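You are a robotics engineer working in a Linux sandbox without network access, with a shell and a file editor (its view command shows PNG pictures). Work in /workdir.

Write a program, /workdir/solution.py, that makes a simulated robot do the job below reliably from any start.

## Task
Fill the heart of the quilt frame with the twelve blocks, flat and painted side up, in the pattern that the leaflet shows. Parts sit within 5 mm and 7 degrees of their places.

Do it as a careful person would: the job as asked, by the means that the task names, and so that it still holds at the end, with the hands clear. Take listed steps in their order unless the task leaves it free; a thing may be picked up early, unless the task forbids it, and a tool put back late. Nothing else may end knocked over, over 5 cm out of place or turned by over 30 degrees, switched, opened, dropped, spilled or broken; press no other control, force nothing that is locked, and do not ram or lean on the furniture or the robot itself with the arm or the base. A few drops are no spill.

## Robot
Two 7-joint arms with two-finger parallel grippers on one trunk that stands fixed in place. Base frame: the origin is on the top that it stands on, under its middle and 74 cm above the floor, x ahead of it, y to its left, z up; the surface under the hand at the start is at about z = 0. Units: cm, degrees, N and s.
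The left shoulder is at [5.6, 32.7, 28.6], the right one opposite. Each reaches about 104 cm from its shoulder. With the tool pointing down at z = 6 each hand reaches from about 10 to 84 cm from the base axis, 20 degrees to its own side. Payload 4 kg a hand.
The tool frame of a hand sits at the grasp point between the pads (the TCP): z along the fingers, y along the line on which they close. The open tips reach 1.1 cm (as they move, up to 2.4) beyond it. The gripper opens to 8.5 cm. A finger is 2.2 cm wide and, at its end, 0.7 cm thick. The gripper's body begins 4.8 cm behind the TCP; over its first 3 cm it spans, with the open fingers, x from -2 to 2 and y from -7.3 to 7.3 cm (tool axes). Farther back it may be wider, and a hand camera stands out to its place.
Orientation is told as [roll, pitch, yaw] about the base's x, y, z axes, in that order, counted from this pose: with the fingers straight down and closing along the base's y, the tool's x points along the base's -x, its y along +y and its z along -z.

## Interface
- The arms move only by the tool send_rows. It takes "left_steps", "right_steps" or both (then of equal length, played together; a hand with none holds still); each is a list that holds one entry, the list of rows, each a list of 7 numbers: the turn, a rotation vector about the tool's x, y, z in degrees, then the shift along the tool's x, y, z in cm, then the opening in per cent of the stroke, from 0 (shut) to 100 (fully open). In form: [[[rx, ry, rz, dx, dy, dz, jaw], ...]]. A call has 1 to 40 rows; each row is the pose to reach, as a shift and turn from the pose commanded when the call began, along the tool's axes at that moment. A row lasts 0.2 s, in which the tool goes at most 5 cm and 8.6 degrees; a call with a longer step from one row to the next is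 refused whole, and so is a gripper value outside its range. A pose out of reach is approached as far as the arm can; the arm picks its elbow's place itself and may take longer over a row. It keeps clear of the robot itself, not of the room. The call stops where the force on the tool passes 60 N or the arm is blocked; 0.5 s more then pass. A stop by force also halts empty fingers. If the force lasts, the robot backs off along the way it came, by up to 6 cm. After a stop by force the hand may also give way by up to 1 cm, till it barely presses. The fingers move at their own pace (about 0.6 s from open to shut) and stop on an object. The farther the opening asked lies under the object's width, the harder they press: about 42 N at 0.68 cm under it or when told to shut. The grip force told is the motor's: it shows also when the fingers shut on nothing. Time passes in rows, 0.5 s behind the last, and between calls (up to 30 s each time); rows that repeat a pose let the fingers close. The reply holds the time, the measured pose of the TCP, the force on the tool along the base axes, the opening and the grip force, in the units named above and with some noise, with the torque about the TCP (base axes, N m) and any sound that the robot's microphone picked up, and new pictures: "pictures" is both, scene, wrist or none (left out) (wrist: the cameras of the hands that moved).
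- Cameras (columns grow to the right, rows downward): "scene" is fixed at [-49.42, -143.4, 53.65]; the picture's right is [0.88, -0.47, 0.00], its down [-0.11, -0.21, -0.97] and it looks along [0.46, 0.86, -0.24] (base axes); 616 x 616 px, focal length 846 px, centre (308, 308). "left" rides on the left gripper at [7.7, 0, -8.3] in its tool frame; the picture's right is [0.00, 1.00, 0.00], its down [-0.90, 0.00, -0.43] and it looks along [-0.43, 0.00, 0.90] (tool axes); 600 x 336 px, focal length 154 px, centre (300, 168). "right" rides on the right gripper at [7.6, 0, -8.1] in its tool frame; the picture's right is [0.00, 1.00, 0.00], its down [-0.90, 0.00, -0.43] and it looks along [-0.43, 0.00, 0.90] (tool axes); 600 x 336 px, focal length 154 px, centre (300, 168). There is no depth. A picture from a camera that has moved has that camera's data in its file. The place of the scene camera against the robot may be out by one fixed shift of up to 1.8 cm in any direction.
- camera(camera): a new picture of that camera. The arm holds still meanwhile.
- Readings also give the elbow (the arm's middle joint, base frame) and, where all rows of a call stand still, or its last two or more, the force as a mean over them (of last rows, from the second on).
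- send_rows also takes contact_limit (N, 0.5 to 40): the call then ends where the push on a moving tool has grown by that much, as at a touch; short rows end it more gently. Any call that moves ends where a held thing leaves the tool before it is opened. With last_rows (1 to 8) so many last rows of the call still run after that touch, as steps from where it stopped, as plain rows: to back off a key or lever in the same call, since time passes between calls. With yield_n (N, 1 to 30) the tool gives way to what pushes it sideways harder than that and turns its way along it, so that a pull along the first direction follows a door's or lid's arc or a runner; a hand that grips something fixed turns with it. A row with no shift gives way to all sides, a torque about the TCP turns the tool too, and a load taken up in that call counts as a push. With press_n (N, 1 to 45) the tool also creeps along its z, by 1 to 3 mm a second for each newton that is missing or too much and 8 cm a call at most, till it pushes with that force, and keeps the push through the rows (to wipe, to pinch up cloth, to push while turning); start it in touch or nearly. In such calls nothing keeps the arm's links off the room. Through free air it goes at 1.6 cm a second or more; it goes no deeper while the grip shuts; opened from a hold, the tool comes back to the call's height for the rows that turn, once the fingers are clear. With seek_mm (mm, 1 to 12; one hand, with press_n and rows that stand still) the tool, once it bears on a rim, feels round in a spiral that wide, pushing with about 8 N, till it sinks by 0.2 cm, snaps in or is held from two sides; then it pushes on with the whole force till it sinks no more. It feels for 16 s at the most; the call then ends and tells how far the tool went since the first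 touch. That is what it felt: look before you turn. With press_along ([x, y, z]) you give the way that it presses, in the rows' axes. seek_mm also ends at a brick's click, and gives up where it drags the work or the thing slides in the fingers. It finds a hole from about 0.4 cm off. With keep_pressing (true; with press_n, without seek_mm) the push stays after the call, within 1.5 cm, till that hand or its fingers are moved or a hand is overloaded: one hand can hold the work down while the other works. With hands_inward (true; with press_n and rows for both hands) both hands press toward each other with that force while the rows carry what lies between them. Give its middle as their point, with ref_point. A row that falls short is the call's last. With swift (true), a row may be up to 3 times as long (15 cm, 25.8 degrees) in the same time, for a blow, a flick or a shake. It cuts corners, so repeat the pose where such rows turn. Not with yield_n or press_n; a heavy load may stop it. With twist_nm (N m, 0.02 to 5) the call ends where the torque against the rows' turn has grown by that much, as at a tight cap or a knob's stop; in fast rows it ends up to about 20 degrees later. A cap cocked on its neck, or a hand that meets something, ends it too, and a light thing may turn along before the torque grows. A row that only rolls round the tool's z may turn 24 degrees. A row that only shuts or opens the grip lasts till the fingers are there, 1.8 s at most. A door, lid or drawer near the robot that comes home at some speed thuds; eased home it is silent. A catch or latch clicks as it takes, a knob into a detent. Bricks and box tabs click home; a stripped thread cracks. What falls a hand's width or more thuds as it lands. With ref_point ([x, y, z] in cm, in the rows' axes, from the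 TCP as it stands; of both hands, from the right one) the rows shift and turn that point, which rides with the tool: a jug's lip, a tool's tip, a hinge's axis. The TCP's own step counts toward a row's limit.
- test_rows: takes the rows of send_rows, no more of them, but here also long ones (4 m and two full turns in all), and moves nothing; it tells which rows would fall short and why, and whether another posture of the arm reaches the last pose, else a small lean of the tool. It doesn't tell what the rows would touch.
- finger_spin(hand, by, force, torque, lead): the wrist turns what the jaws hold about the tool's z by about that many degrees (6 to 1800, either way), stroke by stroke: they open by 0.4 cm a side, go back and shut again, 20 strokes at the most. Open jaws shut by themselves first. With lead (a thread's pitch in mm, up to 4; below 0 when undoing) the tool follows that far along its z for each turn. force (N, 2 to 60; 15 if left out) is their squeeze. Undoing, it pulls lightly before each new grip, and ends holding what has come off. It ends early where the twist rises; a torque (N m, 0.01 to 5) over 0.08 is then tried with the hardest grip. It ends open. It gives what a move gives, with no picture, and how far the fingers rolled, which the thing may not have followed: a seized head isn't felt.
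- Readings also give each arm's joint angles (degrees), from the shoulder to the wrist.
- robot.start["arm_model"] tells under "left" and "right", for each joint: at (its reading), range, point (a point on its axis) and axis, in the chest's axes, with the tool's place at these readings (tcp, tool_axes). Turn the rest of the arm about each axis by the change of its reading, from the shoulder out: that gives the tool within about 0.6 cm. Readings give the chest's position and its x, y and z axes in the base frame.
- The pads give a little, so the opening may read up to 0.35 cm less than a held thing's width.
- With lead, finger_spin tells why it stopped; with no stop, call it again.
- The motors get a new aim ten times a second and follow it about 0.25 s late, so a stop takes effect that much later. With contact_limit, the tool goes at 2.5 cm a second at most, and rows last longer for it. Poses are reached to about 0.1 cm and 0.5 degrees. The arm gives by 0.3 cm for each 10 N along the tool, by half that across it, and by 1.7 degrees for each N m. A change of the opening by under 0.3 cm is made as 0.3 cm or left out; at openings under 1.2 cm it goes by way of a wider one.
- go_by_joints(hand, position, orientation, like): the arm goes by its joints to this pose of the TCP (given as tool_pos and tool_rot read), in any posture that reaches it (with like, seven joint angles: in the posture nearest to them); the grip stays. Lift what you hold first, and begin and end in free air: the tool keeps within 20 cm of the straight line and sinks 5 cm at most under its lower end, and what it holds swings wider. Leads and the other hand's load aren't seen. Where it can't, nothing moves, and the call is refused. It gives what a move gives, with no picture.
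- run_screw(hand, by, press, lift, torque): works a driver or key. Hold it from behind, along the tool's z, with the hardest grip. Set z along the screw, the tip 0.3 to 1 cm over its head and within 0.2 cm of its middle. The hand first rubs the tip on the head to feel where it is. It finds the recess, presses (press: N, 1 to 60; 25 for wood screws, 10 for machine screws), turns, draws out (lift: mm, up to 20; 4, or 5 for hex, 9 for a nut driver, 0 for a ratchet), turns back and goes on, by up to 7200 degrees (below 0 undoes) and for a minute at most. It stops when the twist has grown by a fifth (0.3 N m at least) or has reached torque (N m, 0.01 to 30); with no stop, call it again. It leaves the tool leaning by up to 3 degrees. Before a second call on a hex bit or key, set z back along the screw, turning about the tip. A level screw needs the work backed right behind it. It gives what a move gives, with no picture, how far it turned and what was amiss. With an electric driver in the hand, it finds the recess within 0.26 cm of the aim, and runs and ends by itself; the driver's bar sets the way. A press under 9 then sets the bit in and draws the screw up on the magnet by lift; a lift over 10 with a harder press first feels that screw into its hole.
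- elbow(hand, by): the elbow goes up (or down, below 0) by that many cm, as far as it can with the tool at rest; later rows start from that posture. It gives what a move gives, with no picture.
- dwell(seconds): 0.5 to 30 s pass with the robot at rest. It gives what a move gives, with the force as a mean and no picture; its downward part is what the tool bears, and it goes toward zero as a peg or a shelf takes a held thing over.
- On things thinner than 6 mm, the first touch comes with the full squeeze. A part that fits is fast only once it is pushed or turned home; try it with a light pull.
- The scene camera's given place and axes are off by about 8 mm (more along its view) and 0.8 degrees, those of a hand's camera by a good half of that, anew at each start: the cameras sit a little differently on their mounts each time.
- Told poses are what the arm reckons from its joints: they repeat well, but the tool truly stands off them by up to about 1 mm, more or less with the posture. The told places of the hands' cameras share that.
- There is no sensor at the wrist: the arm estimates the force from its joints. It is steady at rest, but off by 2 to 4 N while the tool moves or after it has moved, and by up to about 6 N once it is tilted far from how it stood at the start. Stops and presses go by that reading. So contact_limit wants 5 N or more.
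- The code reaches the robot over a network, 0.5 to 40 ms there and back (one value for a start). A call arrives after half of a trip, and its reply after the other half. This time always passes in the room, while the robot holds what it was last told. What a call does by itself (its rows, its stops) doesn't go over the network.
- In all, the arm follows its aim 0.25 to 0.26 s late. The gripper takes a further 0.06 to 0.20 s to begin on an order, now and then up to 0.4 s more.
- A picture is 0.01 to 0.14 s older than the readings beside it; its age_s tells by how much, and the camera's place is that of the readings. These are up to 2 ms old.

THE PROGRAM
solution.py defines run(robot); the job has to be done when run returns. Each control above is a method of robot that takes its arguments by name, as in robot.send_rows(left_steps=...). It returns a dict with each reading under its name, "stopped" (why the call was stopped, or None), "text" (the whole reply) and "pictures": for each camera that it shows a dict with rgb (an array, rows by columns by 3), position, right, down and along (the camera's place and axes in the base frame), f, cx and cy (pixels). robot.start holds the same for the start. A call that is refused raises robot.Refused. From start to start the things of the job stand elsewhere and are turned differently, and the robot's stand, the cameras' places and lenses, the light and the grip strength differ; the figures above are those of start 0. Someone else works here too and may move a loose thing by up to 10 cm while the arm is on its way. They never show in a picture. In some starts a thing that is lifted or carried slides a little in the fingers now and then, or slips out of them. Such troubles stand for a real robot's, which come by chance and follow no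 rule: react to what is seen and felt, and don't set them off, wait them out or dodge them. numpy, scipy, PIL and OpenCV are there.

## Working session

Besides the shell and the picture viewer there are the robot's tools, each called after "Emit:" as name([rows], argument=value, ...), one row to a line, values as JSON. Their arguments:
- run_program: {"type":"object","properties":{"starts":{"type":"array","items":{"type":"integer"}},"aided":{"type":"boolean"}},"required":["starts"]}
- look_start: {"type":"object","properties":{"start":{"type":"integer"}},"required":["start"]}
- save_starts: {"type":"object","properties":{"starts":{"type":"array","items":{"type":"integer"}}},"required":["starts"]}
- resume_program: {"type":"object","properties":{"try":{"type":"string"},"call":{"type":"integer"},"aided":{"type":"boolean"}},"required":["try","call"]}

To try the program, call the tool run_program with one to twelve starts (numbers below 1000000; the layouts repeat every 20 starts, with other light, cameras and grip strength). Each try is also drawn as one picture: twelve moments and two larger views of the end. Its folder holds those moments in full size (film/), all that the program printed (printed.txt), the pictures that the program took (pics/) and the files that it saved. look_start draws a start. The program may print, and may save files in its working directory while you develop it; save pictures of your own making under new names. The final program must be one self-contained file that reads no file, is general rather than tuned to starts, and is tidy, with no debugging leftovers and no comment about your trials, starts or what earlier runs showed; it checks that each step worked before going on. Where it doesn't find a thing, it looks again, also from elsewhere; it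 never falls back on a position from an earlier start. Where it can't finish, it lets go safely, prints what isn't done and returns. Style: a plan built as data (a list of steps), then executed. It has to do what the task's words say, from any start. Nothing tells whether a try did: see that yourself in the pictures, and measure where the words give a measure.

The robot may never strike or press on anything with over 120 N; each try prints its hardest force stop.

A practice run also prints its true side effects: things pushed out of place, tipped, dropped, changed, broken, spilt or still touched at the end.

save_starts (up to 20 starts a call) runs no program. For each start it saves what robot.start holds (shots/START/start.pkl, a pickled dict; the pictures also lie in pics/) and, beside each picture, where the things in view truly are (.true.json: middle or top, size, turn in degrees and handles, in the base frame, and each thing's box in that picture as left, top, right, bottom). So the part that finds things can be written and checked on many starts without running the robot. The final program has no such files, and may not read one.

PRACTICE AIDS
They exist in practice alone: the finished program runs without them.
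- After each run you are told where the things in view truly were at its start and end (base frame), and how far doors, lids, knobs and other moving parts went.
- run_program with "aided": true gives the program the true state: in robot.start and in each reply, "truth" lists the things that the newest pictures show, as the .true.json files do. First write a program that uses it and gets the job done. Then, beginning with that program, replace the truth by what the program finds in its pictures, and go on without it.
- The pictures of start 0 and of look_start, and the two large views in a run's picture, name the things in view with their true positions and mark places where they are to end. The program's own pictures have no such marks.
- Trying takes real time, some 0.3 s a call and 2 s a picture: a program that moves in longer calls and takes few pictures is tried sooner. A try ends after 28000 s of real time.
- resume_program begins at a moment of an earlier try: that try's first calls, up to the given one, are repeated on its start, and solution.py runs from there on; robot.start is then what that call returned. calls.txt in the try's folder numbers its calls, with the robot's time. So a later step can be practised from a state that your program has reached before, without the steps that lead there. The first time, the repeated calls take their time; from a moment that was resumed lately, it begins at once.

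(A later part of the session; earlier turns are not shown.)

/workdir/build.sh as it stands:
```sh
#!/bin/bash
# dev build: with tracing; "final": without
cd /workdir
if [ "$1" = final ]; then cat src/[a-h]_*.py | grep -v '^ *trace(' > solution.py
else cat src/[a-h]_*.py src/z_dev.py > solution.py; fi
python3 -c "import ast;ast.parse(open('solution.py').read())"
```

Emit:
run_program(starts=[89,90,91,92,93,94,95,96,97,98])

```text
start 89: the program ran to its end; ended at 741 s after 388 calls; force stops 0; side effects: none; picture: runs/031_start89/film.png
truly, at the start (base frame, cm): quilt frame middle [37.5, 3.9, 1.8], turned -88.0 degrees; pink long wedge block middle [9.8, -16.4, 0.9], turned 50.0 degrees; pink long wedge block middle [35.0, 21.0, 0.9], turned -176.0 degrees; teal wide slant block middle [30.1, 39.9, 0.9], turned -77.0 degrees; teal wide slant block middle [27.0, -16.2, 0.9], turned -142.0 degrees; red short wedge block middle [56.6, -23.0, 0.9], turned -66.0 degrees; red short wedge block middle [18.2, 31.2, 0.9], turned -136.0 degrees; pink slim slant block middle [26.3, -30.4, 0.9], turned 143.0 degrees; pink slim slant block middle [58.7, 38.9, 0.9], turned 120.0 degrees; red square block middle [29.7, 28.6, 0.9], turned 58.0 degrees; white square block middle [41.0, -14.7, 0.9], turned 175.0 degrees; white square block middle [46.0, 33.6, 0.9], turned 177.0 degrees; red square block middle [47.4, -28.7, 0.9], turned -20.0 degrees; leaflet middle [61.2, 8.3, 13.3], turned -89.0 degrees
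truly, at the end (base frame, cm): quilt frame middle [37.5, 3.9, 1.8], turned -88.0 degrees; pink long wedge block middle [35.2, 0.2, 3.5], turned -43.0 degrees; pink long wedge block middle [34.9, 7.3, 3.5], turned -133.0 degrees; teal wide slant block middle [40.8, 8.8, 3.5], turned -42.0 degrees; teal wide slant block middle [41.2, -0.7, 3.5], turned -133.0 degrees; red short wedge block middle [41.9, 12.3, 3.5], turned -42.0 degrees; red short wedge block middle [42.6, -4.2, 3.5], turned -132.0 degrees; pink slim slant block middle [44.4, 7.7, 3.5], turned -89.0 degrees; pink slim slant block middle [44.7, 0.7, 3.5], turned 92.0 degrees; red square block middle [40.9, 4.1, 3.5], turned 47.0 degrees; white square block middle [38.8, 1.6, 3.5], turned -133.0 degrees; white square block middle [38.5, 6.3, 3.5], turned 137.0 degrees; red square block middle [36.3, 3.8, 3.5], turned 47.0 degrees; white arrow shaft middle [35.8, -54.0, 1.2], turned 0.0 degrees; white arrow feather middle [40.0, -45.1, 0.5], turned 8.0 degrees; brown arrow head middle [28.9, -46.3, 0.5], turned -15.0 degrees
Setback: the pink long wedge block has left the fingers.
All twelve blocks lie in the heart.

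start 90: the program ran to its end; ended at 1038 s after 499 calls; force stops 0; side effects: none; picture: runs/031_start90/film.png
truly, at the start (base frame, cm): quilt frame middle [20.5, 9.7, 1.8], turned -87.0 degrees; pink long wedge block middle [36.3, -32.4, 0.9], turned 166.0 degrees; pink long wedge block middle [1.9, 49.9, 0.9], turned -16.0 degrees; teal wide slant block middle [36.1, 46.6, 0.9], turned -117.0 degrees; teal wide slant block middle [12.7, -7.3, 0.9], turned 170.0 degrees; red short wedge block middle [29.3, -17.5, 0.9], turned 106.0 degrees; red short wedge block middle [1.6, 22.7, 0.9], turned -21.0 degrees; pink slim slant block middle [14.3, -15.8, 0.9], turned 120.0 degrees; pink slim slant block middle [27.1, 43.1, 0.9], turned -11.0 degrees; red square block middle [21.2, 26.6, 0.9], turned -86.0 degrees; white square block middle [7.2, -21.8, 0.9], turned 121.0 degrees; white square block middle [29.9, 35.3, 0.9], turned 160.0 degrees; red square block middle [46.1, -20.3, 0.9], turned 38.0 degrees; leaflet middle [44.3, 6.5, 13.3], turned -90.0 degrees
truly, at the end (base frame, cm): quilt frame middle [20.5, 9.7, 1.8], turned -87.0 degrees; pink long wedge block middle [18.2, 6.0, 3.5], turned -42.0 degrees; pink long wedge block middle [17.7, 13.1, 3.5], turned -132.0 degrees; teal wide slant block middle [23.6, 14.6, 3.5], turned -42.0 degrees; teal wide slant block middle [24.2, 5.3, 3.5], turned -133.0 degrees; red short wedge block middle [24.7, 18.2, 3.5], turned -42.0 degrees; red short wedge block middle [25.6, 1.7, 3.5], turned -132.0 degrees; pink slim slant block middle [27.4, 13.6, 3.5], turned -86.0 degrees; pink slim slant block middle [27.8, 6.5, 3.5], turned -87.0 degrees; red square block middle [19.1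, 9.6, 3.5], turned -132.0 degrees; white square block middle [21.4, 12.1, 3.5], turned -42.0 degrees; white square block middle [21.6, 7.4, 3.5], turned 47.0 degrees; red square block middle [23.9, 9.9, 3.5], turned 47.0 degrees; white arrow shaft middle [25.8, -49.0, 1.2], turned 0.0 degrees; white arrow feather middle [30.0, -40.1, 0.5], turned 8.0 degrees; round sign middle [25.8, -66.5, 2.1], turned -90.0 degrees
All twelve blocks lie in the heart.

start 91: the program ran to its end; ended at 351 s after 145 calls; force stops 0; side effects: none; picture: runs/031_start91/film.png
truly, at the start (base frame, cm): quilt frame middle [36.4, 4.6, 1.8], turned -89.0 degrees; pink long wedge block middle [39.0, -18.2, 0.9], turned 89.0 degrees; pink long wedge block middle [31.7, 25.6, 0.9], turned 157.0 degrees; teal wide slant block middle [45.4, 42.1, 0.9], turned -138.0 degrees; teal wide slant block middle [18.0, -6.9, 0.9], turned -164.0 degrees; red short wedge block middle [53.4, -24.7, 0.9], turned -92.0 degrees; red short wedge block middle [28.0, 39.9, 0.9], turned -85.0 degrees; pink slim slant block middle [31.8, -24.8, 0.9], turned 97.0 degrees; pink slim slant block middle [47.1, 29.2, 0.9], turned -142.0 degrees; red square block middle [19.2, 27.8, 0.9], turned 96.0 degrees; white square block middle [32.5, -38.4, 0.9], turned 139.0 degrees; white square block middle [16.9, 39.9, 0.9], turned -109.0 degrees; red square block middle [28.8, -18.0, 0.9], turned -96.0 degrees; leaflet middle [63.0, 5.8, 13.3], turned -90.0 degrees
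truly, at the end (base frame, cm): quilt frame middle [36.4, 4.6, 1.8], turned -89.0 degrees; pink long wedge block middle [34.1, 0.9, 3.5], turned -44.0 degrees; pink long wedge block middle [34.0, 8.2, 3.5], turned -134.0 degrees; teal wide slant block middle [45.4, 42.1, 0.9], turned -138.0 degrees; red short wedge block middle [53.4, -24.7, 0.9], turned -92.0 degrees; red short wedge block middle [28.0, 39.9, 0.9], turned -85.0 degrees; pink slim slant block middle [31.8, -24.8, 0.9], turned 97.0 degrees; pink slim slant block middle [47.1, 29.2, 0.9], turned -142.0 degrees; red square block middle [19.2, 27.8, 0.9], turned 96.0 degrees; white square block middle [37.7, 2.4, 3.5], turned 135.0 degrees; white square block middle [9.5, 41.3, 0.9], turned -95.0 degrees; red square block middle [35.2, 4.6, 3.5], turned -44.0 degrees; white arrow shaft middle [35.8, -54.0, 1.2], turned 0.0 degrees; white arrow feather middle [40.0, -45.1, 0.5], turned 8.0 degrees; brown arrow head middle [28.9, -46.3, 0.5], turned -15.0 degrees; round sign middle [35.8, -71.5, 2.1], turned -90.0 degrees
Setback: no hand gets at the block.
Setback: no hand gets at the block.
Setback: no hand gets at the block.
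Setback: no hand gets at the block.
Setback: no hand gets at the block.
Setback: no hand gets at the block.
Setback: no hand gets at the block.
Setback: no hand gets at the block.
Could not lay the left white square block: no hand gets at the block.
Not done: lay the left white square block; lay the middle red square block; lay the right teal wide slant block; lay the left teal wide slant block; lay the right red short wedge block; lay the left red short wedge block; lay the right pink slim slant block; lay the left pink slim slant block; check the pattern.

start 92: the program ran to its end; ended at 766 s after 406 calls; force stops 0; side effects: none; picture: runs/031_start92/film.png
truly, at the start (base frame, cm): quilt frame middle [34.4, 6.7, 1.8], turned -86.0 degrees; pink long wedge block middle [42.0, -20.3, 0.9], turned 9.0 degrees; pink long wedge block middle [41.9, 23.0, 0.9], turned -179.0 degrees; teal wide slant block middle [34.1, 38.3, 0.9], turned 90.0 degrees; teal wide slant block middle [26.8, -18.5, 0.9], turned 21.0 degrees; red short wedge block middle [32.7, -27.4, 0.9], turned 170.0 degrees; red short wedge block middle [56.3, 47.1, 0.9], turned 17.0 degrees; pink slim slant block middle [46.1, -35.7, 0.9], turned -11.0 degrees; pink slim slant block middle [61.4, 35.2, 0.9], turned 51.0 degrees; red square block middle [11.7, 19.4, 0.9], turned 137.0 degrees; white square block middle [17.8, -31.0, 0.9], turned -81.0 degrees; white square block middle [25.1, 28.3, 0.9], turned 162.0 degrees; red square block middle [49.0, -28.9, 0.9], turned -103.0 degrees; leaflet middle [61.3, 1.9, 13.3], turned -90.0 degrees
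truly, at the end (base frame, cm): quilt frame middle [34.4, 6.7, 1.8], turned -86.0 degrees; pink long wedge block middle [32.2, 2.9, 3.5], turned -41.0 degrees; pink long wedge block middle [31.7, 10.1, 3.5], turned -131.0 degrees; teal wide slant block middle [37.5, 11.6, 3.5], turned 139.0 degrees; teal wide slant block middle [38.2, 2.3, 3.5], turned 49.0 degrees; red short wedge block middle [38.4, 15.3, 3.5], turned -40.0 degrees; red short wedge block middle [39.6, -1.3, 3.5], turned -131.0 degrees; pink slim slant block middle [41.2, 11.0, 3.5], turned 94.0 degrees; pink slim slant block middle [41.7, 3.5, 3.5], turned -85.0 degrees; red square block middle [37.8, 6.9, 3.5], turned 49.0 degrees; white square block middle [35.3, 9.1, 3.5], turned -131.0 degrees; white square block middle [35.7, 4.4, 3.5], turned 49.0 degrees; red square block middle [33.2, 6.6, 3.5], turned -131.0 degrees; white arrow shaft middle [35.8, -54.0, 1.2], turned 0.0 degrees; white arrow feather middle [40.0, -45.1, 0.5], turned 8.0 degrees; brown arrow head middle [28.9, -46.3, 0.5], turned -15.0 degrees
Setback: the red square block has left the fingers.
Setback: stopped in row 5 (right hand): the force on the tool changed by as much as was asked; the commanded pose now lies on the row's line, as far along as the tool got.
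All twelve blocks lie in the heart.

start 93: the program ran to its end; ended at 796 s after 406 calls; force stops 0; side effects: none; picture: runs/031_start93/film.png
truly, at the start (base frame, cm): quilt frame middle [36.0, 2.9, 1.8], turned -84.0 degrees; pink long wedge block middle [54.6, -18.8, 0.9], turned -9.0 degrees; pink long wedge block middle [41.7, 21.3, 0.9], turned 179.0 degrees; teal wide slant block middle [17.2, 42.5, 0.9], turned 2.0 degrees; teal wide slant block middle [14.2, -12.0, 0.9], turned 0.0 degrees; red short wedge block middle [36.8, -22.6, 0.9], turned 91.0 degrees; red short wedge block middle [26.5, 28.0, 0.9], turned 169.0 degrees; pink slim slant block middle [20.8, -34.8, 0.9], turned -59.0 degrees; pink slim slant block middle [32.2, 41.7, 0.9], turned -114.0 degrees; red square block middle [29.0, 20.8, 0.9], turned -3.0 degrees; white square block middle [32.2, -33.2, 0.9], turned -105.0 degrees; white square block middle [38.7, 29.4, 0.9], turned -60.0 degrees; red square block middle [43.6, -17.2, 0.9], turned 77.0 degrees; leaflet middle [61.7, 7.7, 13.3], turned -89.0 degrees
truly, at the end (base frame, cm): quilt frame middle [36.0, 2.9, 1.8], turned -84.0 degrees; pink long wedge block middle [33.2, 6.3, 3.5], turned -129.0 degrees; pink long wedge block middle [34.0, -1.0, 3.5], turned -39.0 degrees; teal wide slant block middle [39.1, 7.9, 3.5], turned -40.0 degrees; teal wide slant block middle [40.0, -1.3, 3.5], turned 51.0 degrees; red short wedge block middle [39.9, 11.6, 3.5], turned -39.0 degrees; red short wedge block middle [41.7, -5.0, 3.5], turned -129.0 degrees; pink slim slant block middle [42.9, 7.2, 3.5], turned -84.0 degrees; pink slim slant block middle [43.6, 0.1, 3.5], turned 97.0 degrees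; red square block middle [34.8, 2.8, 3.5], turned -39.0 degrees; white square block middle [36.9, 5.4, 3.5], turned -39.0 degrees; white square block middle [37.3, 0.7, 3.5], turned -129.0 degrees; red square block middle [39.4, 3.3, 3.5], turned 51.0 degrees; white arrow shaft middle [35.8, -54.0, 1.2], turned 0.0 degrees; white arrow feather middle [40.0, -45.1, 0.5], turned 8.0 degrees; brown arrow head middle [28.9, -46.3, 0.5], turned -15.0 degrees
Setback: the red short wedge block has left the fingers.
All twelve blocks lie in the heart.

start 94: the program ran to its end; ended at 670 s after 373 calls; force stops 0; side effects: none; picture: runs/031_start94/film.png
truly, at the start (base frame, cm): quilt frame middle [36.1, 34.8, 1.8], turned -83.0 degrees; pink long wedge block middle [17.7, 9.6, 0.9], turned 18.0 degrees; pink long wedge block middle [32.7, 54.6, 0.9], turned 178.0 degrees; teal wide slant block middle [33.7, 67.6, 0.9], turned 112.0 degrees; teal wide slant block middle [16.9, 26.8, 0.9], turned -167.0 degrees; red short wedge block middle [43.4, 2.7, 0.9], turned 43.0 degrees; red short wedge block middle [11.7, 65.1, 0.9], turned -51.0 degrees; pink slim slant block middle [32.1, 0.5, 0.9], turned -87.0 degrees; pink slim slant block middle [46.3, 72.1, 0.9], turned 93.0 degrees; red square block middle [53.5, 66.2, 0.9], turned 148.0 degrees; white square block middle [28.9, 14.2, 0.9], turned 117.0 degrees; white square block middle [22.2, 65.6, 0.9], turned -41.0 degrees; red square block middle [40.2, 16.7, 0.9], turned 66.0 degrees; white arrow feather middle [40.0, -15.1, 0.5], turned 8.0 degrees; brown arrow head middle [28.9, -16.3, 0.5], turned -15.0 degrees; leaflet middle [61.4, 26.7, 13.3], turned -87.0 degrees
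truly, at the end (base frame, cm): quilt frame middle [36.1, 34.8, 1.8], turned -83.0 degrees; pink long wedge block middle [34.1, 30.9, 3.5], turned -38.0 degrees; pink long wedge block middle [33.2, 38.1, 3.5], turned -128.0 degrees; teal wide slant block middle [39.0, 39.9, 3.5], turned 142.0 degrees; teal wide slant block middle [40.1, 30.7, 3.5], turned 52.0 degrees; red short wedge block middle [39.8, 43.7, 3.5], turned -38.0 degrees; red short wedge block middle [41.6, 27.3, 3.5], turned -128.0 degrees; pink slim slant block middle [42.7, 39.3, 3.5], turned -82.0 degrees; pink slim slant block middle [43.6, 32.2, 3.5], turned 98.0 degrees; red square block middle [39.4, 35.2, 3.5], turned 142.0 degrees; white square block middle [36.9, 37.4, 3.5], turned -128.0 degrees; white square block middle [37.3, 32.6, 3.5], turned -128.0 degrees; red square block middle [34.8, 34.8, 3.5], turned 52.0 degrees; leaflet middle [61.4, 26.7, 13.3], turned -87.0 degrees; brown arrow shaft middle [35.8, -59.0, 1.2], turned 0.0 degrees; round sign middle [35.8, -41.5, 2.1], turned -90.0 degrees
All twelve blocks lie in the heart.

start 95: the program ran to its end; ended at 824 s after 434 calls; force stops 0; side effects: none; picture: runs/031_start95/film.png
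truly, at the start (base frame, cm): quilt frame middle [33.8, 14.5, 1.8], turned -107.0 degrees; pink long wedge block middle [14.4, -19.2, 0.9], turned 123.0 degrees; pink long wedge block middle [43.4, 33.1, 0.9], turned 178.0 degrees; teal wide slant block middle [42.9, 48.3, 0.9], turned -14.0 degrees; teal wide slant block middle [38.5, -7.6, 0.9], turned -158.0 degrees; red short wedge block middle [38.3, -19.0, 0.9], turned 44.0 degrees; red short wedge block middle [15.4, 34.8, 0.9], turned 142.0 degrees; pink slim slant block middle [19.4, -7.2, 0.9], turned -85.0 degrees; pink slim slant block middle [30.9, 47.1, 0.9], turned -173.0 degrees; red square block middle [29.4, 53.9, 0.9], turned 158.0 degrees; white square block middle [50.6, -12.1, 0.9], turned 158.0 degrees; white square block middle [38.3, 41.4, 0.9], turned 110.0 degrees; red square block middle [30.7, -16.8, 0.9], turned -106.0 degrees; leaflet middle [62.5, 16.5, 13.3], turned -90.0 degrees
truly, at the end (base frame, cm): quilt frame middle [33.8, 14.5, 1.8], turned -107.0 degrees; pink long wedge block middle [30.4, 11.8, 3.5], turned -62.0 degrees; pink long wedge block middle [32.6, 18.7, 3.5], turned -152.0 degrees; teal wide slant block middle [38.6, 17.9, 3.5], turned -62.0 degrees; teal wide slant block middle [35.8, 9.1, 3.5], turned -152.0 degrees; red short wedge block middle [40.7, 21.0, 3.5], turned -62.0 degrees; red short wedge block middle [35.8, 5.3, 3.5], turned -152.0 degrees; pink slim slant block middle [41.7, 15.9, 3.5], turned -108.0 degrees; pink slim slant block middle [39.8, 8.9, 3.5], turned 73.0 degrees; red square block middle [37.1, 13.5, 3.5], turned 118.0 degrees; white square block middle [34.1, 12.0, 3.5], turned -152.0 degrees; white square block middle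 [35.6, 16.5, 3.5], turned 28.0 degrees; red square block middle [32.6, 14.9, 3.5], turned -62.0 degrees; white arrow shaft middle [35.8, -44.0, 1.2], turned 0.0 degrees; round sign middle [35.8, -61.5, 2.1], turned -90.0 degrees; leaflet middle [63.2, -61.5, 13.3], turned -90.0 degrees
Setback: the white square block has left the fingers.
Setback: the pink slim slant block has left the fingers.
Setback: the pink slim slant block has left the fingers.
All twelve blocks lie in the heart.

start 96: the program ran to its end; ended at 816 s after 404 calls; force stops 0; side effects: none; picture: runs/031_start96/film.png
truly, at the start (base frame, cm): quilt frame middle [36.9, 5.2, 1.8], turned -83.0 degrees; pink long wedge block middle [46.9, -20.6, 0.9], turned 92.0 degrees; pink long wedge block middle [41.6, 36.0, 0.9], turned -95.0 degrees; teal wide slant block middle [60.8, 41.1, 0.9], turned -20.0 degrees; teal wide slant block middle [16.9, -26.7, 0.9], turned 86.0 degrees; red short wedge block middle [37.5, -26.2, 0.9], turned 171.0 degrees; red short wedge block middle [33.6, 40.4, 0.9], turned 34.0 degrees; pink slim slant block middle [17.7, -14.6, 0.9], turned 135.0 degrees; pink slim slant block middle [16.0, 19.9, 0.9], turned -80.0 degrees; red square block middle [25.6, 22.5, 0.9], turned 88.0 degrees; white square block middle [20.2, -37.9, 0.9], turned -113.0 degrees; white square block middle [22.3, 35.9, 0.9], turned 173.0 degrees; red square block middle [54.0, -26.5, 0.9], turned 166.0 degrees; leaflet middle [61.9, 6.9, 13.3], turned -88.0 degrees
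truly, at the end (base frame, cm): quilt frame middle [36.9, 5.2, 1.8], turned -83.0 degrees; pink long wedge block middle [34.9, 1.3, 3.5], turned -38.0 degrees; pink long wedge block middle [34.0, 8.5, 3.5], turned -127.0 degrees; teal wide slant block middle [39.8, 10.2, 3.5], turned -37.0 degrees; teal wide slant block middle [40.9, 1.0, 3.5], turned 52.0 degrees; red short wedge block middle [40.3, 14.0, 3.5], turned -37.0 degrees; red short wedge block middle [42.6, -2.4, 3.5], turned -128.0 degrees; pink slim slant block middle [43.5, 9.9, 3.5], turned 97.0 degrees; pink slim slant block middle [44.4, 2.7, 3.5], turned -81.0 degrees; red square block middle [40.3, 5.6, 3.5], turned 52.0 degrees; white square block middle [38.2, 3.0, 3.5], turned -128.0 degrees; white square block middle [37.7, 7.7, 3.5], turned 52.0 degrees; red square block middle [35.6, 5.0, 3.5], turned -128.0 degrees; white arrow shaft middle [35.8, -54.0, 1.2], turned 0.0 degrees; white arrow feather middle [40.0, -45.1, 0.5], turned 8.0 degrees; brown arrow head middle [28.9, -46.3, 0.5], turned -15.0 degrees
Setback: the white square block has left the fingers.
Setback: the teal wide slant block has left the fingers.
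All twelve blocks lie in the heart.

start 97: the program ran to its end; ended at 1177 s after 436 calls; force stops 0; side effects: none; picture: runs/031_start97/film.png
truly, at the start (base frame, cm): quilt frame middle [33.1, 20.3, 1.8], turned -81.0 degrees; pink long wedge block middle [33.3, -8.8, 0.9], turned -177.0 degrees; pink long wedge block middle [34.9, 59.1, 0.9], turned -150.0 degrees; teal wide slant block middle [40.3, 43.9, 0.9], turned -77.0 degrees; teal wide slant block middle [42.4, -18.9, 0.9], turned 145.0 degrees; red short wedge block middle [20.7, -20.4, 0.9], turned 108.0 degrees; red short wedge block middle [26.0, 48.4, 0.9], turned -98.0 degrees; pink slim slant block middle [13.5, 12.2, 0.9], turned 117.0 degrees; red square block middle [58.6, 49.9, 0.9], turned 57.0 degrees; white square block middle [48.4, -6.1, 0.9], turned 79.0 degrees; white square block middle [16.5, 41.5, 0.9], turned -133.0 degrees; red square block middle [29.4, -20.0, 0.9], turned 23.0 degrees; leaflet middle [58.2, 20.5, 13.3], turned -90.0 degrees
truly, at the end (base frame, cm): quilt frame middle [33.1, 20.3, 1.8], turned -81.0 degrees; pink long wedge block middle [31.4, 16.3, 3.5], turned -36.0 degrees; pink long wedge block middle [30.1, 23.5, 3.5], turned -126.0 degrees; teal wide slant block middle [35.8, 25.5, 3.5], turned -36.0 degrees; teal wide slant block middle [37.4, 16.2, 3.5], turned -126.0 degrees; red short wedge block middle [36.5, 29.1, 3.5], turned -36.0 degrees; red short wedge block middle [39.3, 13.0, 3.5], turned -125.0 degrees; pink slim slant block middle [13.5, 12.2, 0.9], turned 117.0 degrees; pink slim slant block middle [-0.9, 49.7, 0.9], turned -29.0 degrees; red square block middle [31.9, 20.1, 3.5], turned -36.0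 degrees; white square block middle [34.6, 18.1, 3.5], turned 144.0 degrees; white square block middle [33.8, 22.9, 3.5], turned -126.0 degrees; red square block middle [36.6, 20.9, 3.5], turned 54.0 degrees; leaflet middle [58.2, -56.5, 13.3], turned -90.0 degrees; round sign middle [30.8, -56.5, 2.1], turned -90.0 degrees; white arrow shaft middle [30.8, -39.0, 1.2], turned 0.0 degrees
Setback: no hand gets over that spot.
Setback: no hand gets over that spot.
Setback: no hand gets over that spot.
Setback: no hand gets over that spot.
Setback: no hand gets over that spot.
Setback: no hand gets over that spot.
Setback: no hand gets over that spot.
Setback: no hand gets over that spot.
Could not lay the right pink slim slant block: no hand gets over that spot.
Not done: lay the right pink slim slant block; lay the left pink slim slant block; check the pattern.

start 98: the program ran to its end; ended at 681 s after 367 calls; force stops 0; side effects: none; picture: runs/031_start98/film.png
truly, at the start (base frame, cm): quilt frame middle [36.7, 5.2, 1.8], turned -99.0 degrees; pink long wedge block middle [43.0, -16.5, 0.9], turned 28.0 degrees; pink long wedge block middle [41.7, 22.7, 0.9], turned -180.0 degrees; teal wide slant block middle [47.6, 41.5, 0.9], turned -10.0 degrees; teal wide slant block middle [28.3, -12.5, 0.9], turned -169.0 degrees; red short wedge block middle [62.7, -23.5, 0.9], turned 135.0 degrees; red short wedge block middle [36.8, 42.7, 0.9], turned -112.0 degrees; pink slim slant block middle [42.7, -31.4, 0.9], turned 0.0 degrees; pink slim slant block middle [29.5, 27.2, 0.9], turned -85.0 degrees; red square block middle [22.3, 28.5, 0.9], turned -19.0 degrees; white square block middle [28.2, -38.6, 0.9], turned 32.0 degrees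; white square block middle [42.0, 31.2, 0.9], turned -156.0 degrees; red square block middle [18.2, -9.5, 0.9], turned -170.0 degrees; leaflet middle [61.6, 4.1, 13.3], turned -88.0 degrees
truly, at the end (base frame, cm): quilt frame middle [36.7, 5.2, 1.8], turned -99.0 degrees; pink long wedge block middle [33.7, 1.9, 3.5], turned -54.0 degrees; pink long wedge block middle [34.8, 9.1, 3.5], turned -144.0 degrees; teal wide slant block middle [40.8, 9.2, 3.5], turned -54.0 degrees; teal wide slant block middle [39.5, 0.2, 3.5], turned -143.0 degrees; red short wedge block middle [42.6, 12.6, 3.5], turned -53.0 degrees; red short wedge block middle [40.2, -3.7, 3.5], turned -143.0 degrees; pink slim slant block middle [44.3, 7.7, 3.5], turned 81.0 degrees; pink slim slant block middle [43.2, 0.6, 3.5], turned -99.0 degrees; red square block middle [35.4, 5.4, 3.5], turned -144.0 degrees; white square block middle [38.0, 7.4, 3.5], turned -144.0 degrees; white square block middle [37.3, 2.7, 3.5], turned 126.0 degrees; red square block middle [40.0, 4.7, 3.5], turned 126.0 degrees; white arrow shaft middle [35.8, -54.0, 1.2], turned 0.0 degrees; white arrow feather middle [40.0, -45.1, 0.5], turned 8.0 degrees; brown arrow head middle [28.9, -46.3, 0.5], turned -15.0 degrees
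All twelve blocks lie in the heart.
```

```bash
cd /workdir && ls runs/031_start91 runs/031_start97 && cat runs/031_start91/calls.txt | cut -c1-220 | tail -50; cat src/z_dev.py
```

```text
runs/031_start91:
calls.txt
film
film.png
pics
printed.txt
solution.py

runs/031_start97:
calls.txt
film
film.png
pics
printed.txt
solution.py
96 192.6 s send_rows
97 195.9 s send_rows
98 196.8 s send_rows
99 198.5 s send_rows
100 198.5 s camera
101 204.9 s go_by_joints
102 213.1 s go_by_joints
103 213.1 s camera
104 214.9 s send_rows
105 217.2 s send_rows
106 220.2 s send_rows
107 222.1 s send_rows
108 223.8 s send_rows
109 223.8 s camera
110 224.9 s send_rows
111 226.7 s send_rows
112 228.2 s send_rows
113 229.5 s send_rows
114 233.0 s go_by_joints
115 233.1 s camera
116 234.2 s send_rows
117 235.7 s send_rows
118 237.0 s send_rows
119 238.2 s send_rows
120 239.7 s send_rows
121 240.8 s send_rows
122 242.5 s send_rows
123 243.6 s send_rows
124 246.8 s send_rows
125 247.7 s send_rows
126 249.4 s send_rows
127 249.4 s camera
128 258.7 s send_rows
129 269.7 s go_by_joints
130 281.4 s go_by_joints
131 281.4 s camera
132 283.2 s send_rows
133 285.5 s send_rows
134 289.0 s send_rows
135 290.9 s send_rows
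136 292.6 s send_rows
137 292.6 s camera
138 296.5 s go_by_joints
139 296.5 s camera
140 305.7 s go_by_joints
141 311.6 s go_by_joints
142 317.6 s go_by_joints
143 317.6 s camera
144 344.8 s go_by_joints
145 350.7 s go_by_joints


import pickle, time, traceback
np.set_printoptions(precision=2, suppress=True, linewidth=200)
_LOG, _T = [], []
def trace(*a):
    line = f"[{len(_LOG)}] " + " ".join(str(x) for x in a); _T.append(line)
    if globals().get("ECHO"): print(line)
class _Rec:
    def __init__(s, robot): s.r = robot; s.start = robot.start; s.Refused = robot.Refused
    def __getattr__(s, name):
        def call(**kw):
            try: rep = getattr(s.r, name)(**kw)
            except s.Refused as e:
                _LOG.append((name, kw, str(e))); trace("REFUSED", name, str(e)[:200]); raise
            keep = dict(rep); keep["pictures"] = {k: {**p, "rgb": cv2.imencode(".png", p["rgb"])[1]} for k, p in rep.get("pictures", {}).items()}
            _LOG.append((name, kw, keep))
            if rep.get("stopped"): trace("STOPPED", name, rep["stopped"][:160])
            if name == "go_by_joints" and abs(np.array(rep[kw["hand"] + "_joint angles"]) - kw["like"]).max() > 4: trace("POSTURE OFF", np.array(rep[kw["hand"] + "_joint angles"]) - kw["like"])
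            for line in rep.get("text", "").split("\n"):
                if any(w in line for w in ("sound", "thud", "short")): trace("TEXT", line[:160])
            return rep
        return call
_run = run
def run(robot):
    t0 = time.process_time()
    try: _run(_Rec(robot))
    except Exception: print(traceback.format_exc()[-700:])
    finally:
        pickle.dump((robot.start, _LOG), open("log.pkl", "wb")); open("trace.txt", "w").write("\n".join(_T) + "\n")
        print("cpu %.0f" % (time.process_time() - t0))
```

View /workdir/runs/031_start91/film.png

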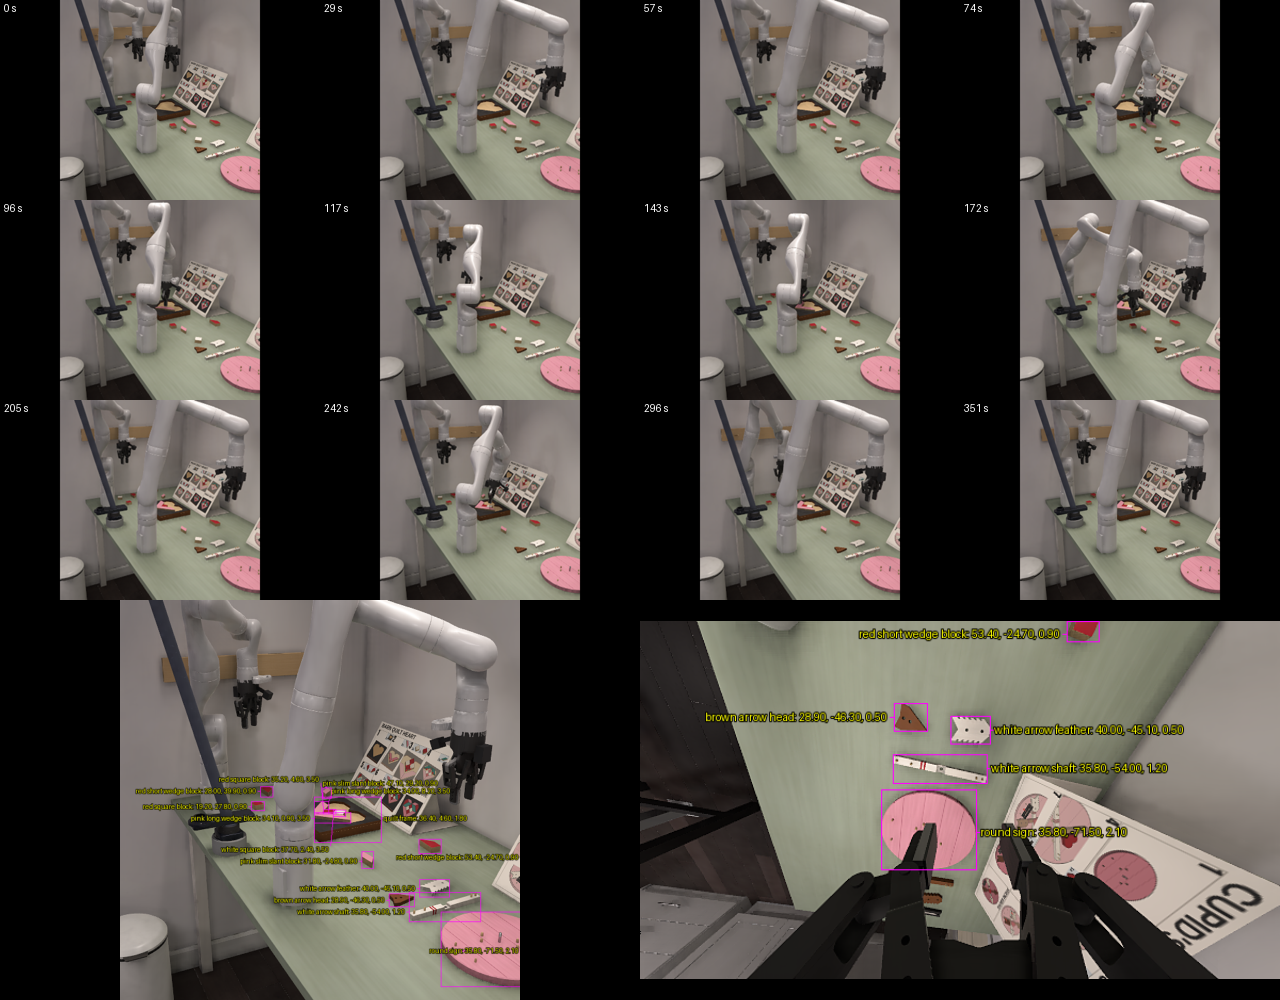

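View /workdir/runs/031_start97/film.png

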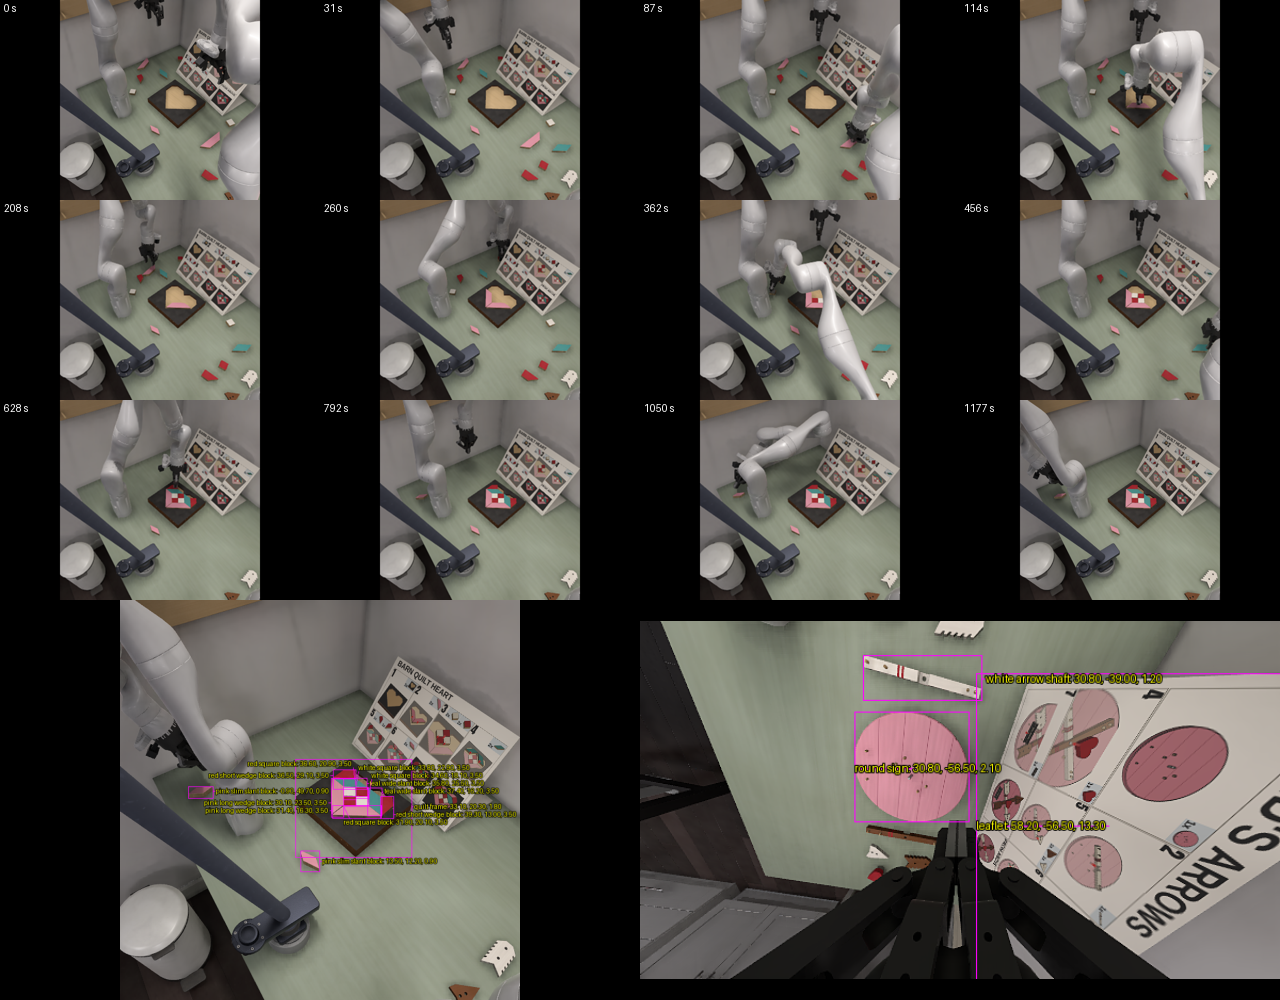

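```bash
cd /workdir && ./build.sh && cat runs/031_start97/calls.txt | cut -c1-120 | tail -100 | awk '{printf "%s:%s:%s  ", $1,$2,substr($4,1,4)} END {print ""}'; grep -n "trace(" src/*.py | cut -c1-200; cat tmp/dbg.py
```

```text
337:701.2:send  338:703.0:go_b  339:705.0:go_b  340:705.0:came  341:715.0:go_b  342:719.8:go_b  343:724.4:go_b  344:724.5:came  345:732.1:go_b  346:736.8:go_b  347:746.7:go_b  348:748.2:go_b  349:750.3:send  350:753.2:send  351:754.3:send  352:759.0:send  353:760.2:send  354:761.4:send  355:769.6:go_b  356:769.6:came  357:778.6:go_b  358:782.1:go_b  359:782.1:came  360:792.3:go_b  361:798.8:go_b  362:809.6:go_b  363:809.7:came  364:814.2:send  365:819.8:go_b  366:835.2:go_b  367:837.6:go_b  368:839.8:send  369:842.8:send  370:843.9:send  371:846.0:send  372:847.1:send  373:848.4:send  374:856.4:go_b  375:856.4:came  376:864.3:go_b  377:869.3:go_b  378:874.2:go_b  379:878.0:go_b  380:881.8:go_b  381:881.8:came  382:888.5:go_b  383:892.4:go_b  384:895.4:go_b  385:898.1:go_b  386:898.8:go_b  387:906.0:go_b  388:906.1:came  389:938.4:go_b  390:948.8:go_b  391:953.5:go_b  392:955.6:send  393:958.6:send  394:959.7:send  395:961.8:send  396:963.0:send  397:964.2:send  398:970.4:go_b  399:974.5:go_b  400:974.5:came  401:982.9:go_b  402:986.5:go_b  403:986.5:came  404:997.0:go_b  405:997.0:came  406:1030.6:go_b  407:1034.4:go_b  408:1043.3:go_b  409:1047.8:go_b  410:1049.6:go_b  411:1051.8:send  412:1055.0:send  413:1056.2:send  414:1058.3:send  415:1059.4:send  416:1060.6:send  417:1066.7:go_b  418:1066.8:came  419:1074.8:go_b  420:1079.8:go_b  421:1084.8:go_b  422:1088.7:go_b  423:1092.5:go_b  424:1092.6:came  425:1095.7:go_b  426:1097.6:go_b  427:1097.6:came  428:1134.3:go_b  429:1135.4:go_b  430:1137.5:send  431:1140.6:send  432:1141.7:send  433:1143.8:send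  434:1145.0:send  435:1146.2:send  436:1177.1:send  
src/b_parts.py:117:        return max((place @ turn for turn in self.turns), key=lambda same: np.trace(between(same, other)))
src/c_vision.py:304:            turn = max(seen.shape.turns, key=lambda turn: np.trace(between(starts[i] @ turn, seen.place)))
src/c_vision.py:444:    trace("   rough", numbers(best), "borne %.1f denied %.1f edges %.1f sunk %.2f" % (borne_out, denied, edges, relief.sunk(kind, best[None])[0]), len(clues), np.sort(values)[::-1]
src/c_vision.py:445:    trace("   clear %.2f" % looked_up(clear, carried(best, kind.skin)).mean())
src/g_survey.py:62:        trace("room", self.room.corner, [numbers(l)[[0, 1, 5]] for l in self.room.leaflets], None if self.room.frame is None else numbers(self.room.frame)[[0, 1, 5]], len(self.loose
src/g_survey.py:101:        trace("calibrated", arm.side, numbers(arm.camera.error), doubt, [(g[0].shape is FRAME, len(g)) for g in groups if g[0].shape is FRAME], len(groups))
src/g_survey.py:130:            trace("frame", numbers(between(self.room.frame, seen.place)), "doubt", seen.doubt[[0, 1, 5]], "agree %.2f" % seen.agreement(), seen.edges.sought)
src/g_survey.py:162:            trace("   laid", slot.name, (numbers(new) - numbers(slot.place))[[0, 1]], "yaw %.1f" % numbers(between(slot.place, new))[5], "change", (numbers(new) - numbers(place))[[
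src/g_survey.py:171:        trace("DISTRUST", slot.name)
src/g_survey.py:220:        trace("block", kind.name, numbers(seen.place)[[0, 1, 5]], "off", change[[0, 1, 5]], "agree %.2f" % seen.agreement(), seen.edges.sought, "doubt", seen.doubt[[0, 1, 5]])
src/g_survey.py:242:            trace("search", len(self.loose), spot)
src/h_job.py:27:        trace("gauge", arm.side, "%.2f" % (arm.offset - high), "lean %.0f" % slope(over @ DOWN), arm.tool[:2, 3])
src/h_job.py:40:        trace("gripped", width, numbers(between(low, arm.tool)))
src/h_job.py:53:        trace("fetch", grip.kind.name, arm.side, "lean %.0f" % slope(grip.place @ DOWN), "cost %.0f" % move.cost, move.over_source.round(), move.over_target.round())
src/h_job.py:80:        trace("set down", grip.kind.name, numbers(place))
src/h_job.py:136:                    trace("slide", arm.side, tops[0], offsets[which], (moved - touches)[which, :3, 3], "lean %.0f" % slope(touches[which] @ DOWN), joints.round())
src/h_job.py:146:        trace("press %.2f" % (arm.tool[2, 3] - touch[2, 3]))
src/h_job.py:157:        trace("slid", (arm.tool - touch)[:3, 3])
src/h_job.py:208:        trace("load", numbers(between(grip.block(arm.tool), seen.place)), "agree %.2f" % seen.agreement(), seen.edges.sought)
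src/h_job.py:238:            trace("insert", slot.name, "bite %.2f height %.2f" % (grip.bite, height), "miss", numbers(between(lifted(second, height), grip.block(arm.tool))), stopped)
src/h_job.py:311:        trace("stray", kind.name, stray.spot, None if place is None else numbers(place))
src/h_job.py:318:            aligned, sunk = np.trace(between(goal, place)) > 3.85, place[2, 3] < goal[2, 3] + 1.2
src/h_job.py:327:        trace("retrieve", move.arm.side, "width", move.grip.width, "lean %.0f" % slope(move.grip.low(place) @ DOWN), "to", numbers(move.target), "cost %.0f" % move.cost)
src/z_dev.py:6:def trace(*a):
src/z_dev.py:15:                _LOG.append((name, kw, str(e))); trace("REFUSED", name, str(e)[:200]); raise
src/z_dev.py:18:            if rep.get("stopped"): trace("STOPPED", name, rep["stopped"][:160])
src/z_dev.py:19:            if name == "go_by_joints" and abs(np.array(rep[kw["hand"] + "_joint angles"]) - kw["like"]).max() > 4: trace("POSTURE OFF", np.array(rep[kw["hand"] + "_joint angles"]) - kw
src/z_dev.py:21:                if any(w in line for w in ("sound", "thud", "short")): trace("TEXT", line[:160])
import pickle,sys,glob
src=''.join(open(f).read() for f in sorted(glob.glob('/workdir/src/[a-h]_*.py')))+open('/workdir/src/z_dev.py').read()
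exec(src)
class End(BaseException): pass
class Replay:
    class Refused(Exception): pass
    def __init__(s,run,until=10**9,strict=False):
        s.start,s.log=pickle.load(open(glob.glob(f'/workdir/runs/{int(run):03d}_*/log.pkl' if isinstance(run,int) else f'/workdir/runs/{run[0]:03d}_start{run[1]}/log.pkl')[0],'rb')); s.i=0; s.until=until
    def reply(s,i):
        rep=dict(s.log[i][2]); rep['pictures']={k:{**p,'rgb':cv2.imdecode(p['rgb'],1)} for k,p in rep['pictures'].items()}; return rep
    def __getattr__(s,name):
        def call(**kw):
            if s.i>=min(len(s.log),s.until): raise End
            n,k,rep=s.log[s.i]
            if n!=name: print('DIVERGED at',s.i,n,name); raise End
            s.i+=1; _LOG.append(0)
            if isinstance(rep,str): raise s.Refused(rep)
            return s.reply(s.i-1)
        return call
JOB=[]; _init=Job.__init__
def init(s,r): _init(s,r); JOB.append(s)
Job.__init__=init
def replay(run,until=10**9):
    _LOG.clear(); r=Replay(run,until)
    try: _run(r)
    except End: pass
    return JOB[-1],r
def draw(view,sightings=(),hidden=None,k=2,gain=1.2):
    im=cv2.convertScaleAbs(cv2.resize(view.rgb[:,:,::-1],None,fx=k,fy=k,interpolation=cv2.INTER_CUBIC),alpha=gain)
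    if hidden is not None: cv2.drawContours(im,cv2.findContours(cv2.resize(hidden.astype(np.uint8),None,fx=k,fy=k,interpolation=0),cv2.RETR_LIST,cv2.CHAIN_APPROX_NONE)[0],-1,(255,128,0),1)
    for s in sightings:
        for p,m in zip(s.edges.pixels,s.edges.misses(s.place)): cv2.circle(im,tuple(np.round((p+.5)*k-.5).astype(int)),1,(0,255,0) if abs(m)<2 else (0,0,255),-1)
    return im
def grid(ims,n):
    ims=list(ims)+[np.zeros_like(ims[0])]*(-len(ims)%n); cv2.imwrite('/workdir/tmp/a.png',np.vstack([np.hstack(ims[i:i+n]) for i in range(0,len(ims),n)]))
```

Emit:
run_program(starts=[91,97])

```text
start 91: the program ran to its end; ended at 772 s after 396 calls; force stops 0; side effects: none; picture: runs/032_start91/film.png
truly, at the start (base frame, cm): quilt frame middle [36.4, 4.6, 1.8], turned -89.0 degrees; pink long wedge block middle [39.0, -18.2, 0.9], turned 89.0 degrees; pink long wedge block middle [31.7, 25.6, 0.9], turned 157.0 degrees; teal wide slant block middle [45.4, 42.1, 0.9], turned -138.0 degrees; teal wide slant block middle [18.0, -6.9, 0.9], turned -164.0 degrees; red short wedge block middle [53.4, -24.7, 0.9], turned -92.0 degrees; red short wedge block middle [28.0, 39.9, 0.9], turned -85.0 degrees; pink slim slant block middle [31.8, -24.8, 0.9], turned 97.0 degrees; pink slim slant block middle [47.1, 29.2, 0.9], turned -142.0 degrees; red square block middle [19.2, 27.8, 0.9], turned 96.0 degrees; white square block middle [32.5, -38.4, 0.9], turned 139.0 degrees; white square block middle [16.9, 39.9, 0.9], turned -109.0 degrees; red square block middle [28.8, -18.0, 0.9], turned -96.0 degrees; leaflet middle [63.0, 5.8, 13.3], turned -90.0 degrees
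truly, at the end (base frame, cm): quilt frame middle [36.4, 4.6, 1.8], turned -89.0 degrees; pink long wedge block middle [33.9, 1.0, 3.5], turned -44.0 degrees; pink long wedge block middle [33.8, 8.2, 3.5], turned -134.0 degrees; teal wide slant block middle [39.7, 9.4, 3.5], turned 136.0 degrees; teal wide slant block middle [39.9, 0.1, 3.5], turned -134.0 degrees; red short wedge block middle [40.8, 13.0, 3.5], turned -44.0 degrees; red short wedge block middle [41.1, -3.5, 3.5], turned -134.0 degrees; pink slim slant block middle [43.4, 8.4, 3.5], turned 91.0 degrees; pink slim slant block middle [43.5, 1.2, 3.5], turned 93.0 degrees; red square block middle [39.7, 4.7, 3.5], turned 136.0 degrees; white square block middle [37.4, 2.3, 3.5], turned 136.0 degrees; white square block middle [37.4, 7.0, 3.5], turned -134.0 degrees; red square block middle [35.1, 4.7, 3.5], turned -44.0 degrees; white arrow shaft middle [35.8, -54.0, 1.2], turned 0.0 degrees; white arrow feather middle [40.0, -45.1, 0.5], turned 8.0 degrees; brown arrow head middle [28.9, -46.3, 0.5], turned -15.0 degrees
All twelve blocks lie in the heart.
cpu 33

start 97: the program ran to its end; ended at 923 s after 437 calls; force stops 0; side effects: none; picture: runs/032_start97/film.png
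truly, at the start (base frame, cm): quilt frame middle [33.1, 20.3, 1.8], turned -81.0 degrees; pink long wedge block middle [33.3, -8.8, 0.9], turned -177.0 degrees; pink long wedge block middle [34.9, 59.1, 0.9], turned -150.0 degrees; teal wide slant block middle [40.3, 43.9, 0.9], turned -77.0 degrees; teal wide slant block middle [42.4, -18.9, 0.9], turned 145.0 degrees; red short wedge block middle [20.7, -20.4, 0.9], turned 108.0 degrees; red short wedge block middle [26.0, 48.4, 0.9], turned -98.0 degrees; pink slim slant block middle [13.5, 12.2, 0.9], turned 117.0 degrees; red square block middle [58.6, 49.9, 0.9], turned 57.0 degrees; white square block middle [48.4, -6.1, 0.9], turned 79.0 degrees; white square block middle [16.5, 41.5, 0.9], turned -133.0 degrees; red square block middle [29.4, -20.0, 0.9], turned 23.0 degrees; leaflet middle [58.2, 20.5, 13.3], turned -90.0 degrees
truly, at the end (base frame, cm): quilt frame middle [33.1, 20.3, 1.8], turned -81.0 degrees; pink long wedge block middle [31.3, 16.4, 3.5], turned -36.0 degrees; pink long wedge block middle [30.1, 23.6, 3.5], turned -126.0 degrees; teal wide slant block middle [35.9, 25.5, 3.5], turned -36.0 degrees; teal wide slant block middle [37.3, 16.3, 3.5], turned -126.0 degrees; red short wedge block middle [36.5, 29.1, 3.5], turned -36.0 degrees; red short wedge block middle [39.1, 13.0, 3.5], turned -126.0 degrees; pink slim slant block middle [39.6, 25.0, 3.5], turned 99.0 degrees; pink slim slant block middle [40.6, 18.0, 3.5], turned 99.0 degrees; red square block middle [36.5, 20.9, 3.5], turned 144.0 degrees; white square block middle [34.6, 18.2, 3.5], turned 144.0 degrees; white square block middle [33.8, 22.9, 3.5], turned -126.0 degrees; red square block middle [31.9, 20.1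, 3.5], turned 144.0 degrees; leaflet middle [58.2, -56.5, 13.3], turned -90.0 degrees; round sign middle [30.8, -56.5, 2.1], turned -90.0 degrees; leaflet middle [58.2, 20.5, 13.3], turned -90.0 degrees
All twelve blocks lie in the heart.
cpu 91
```

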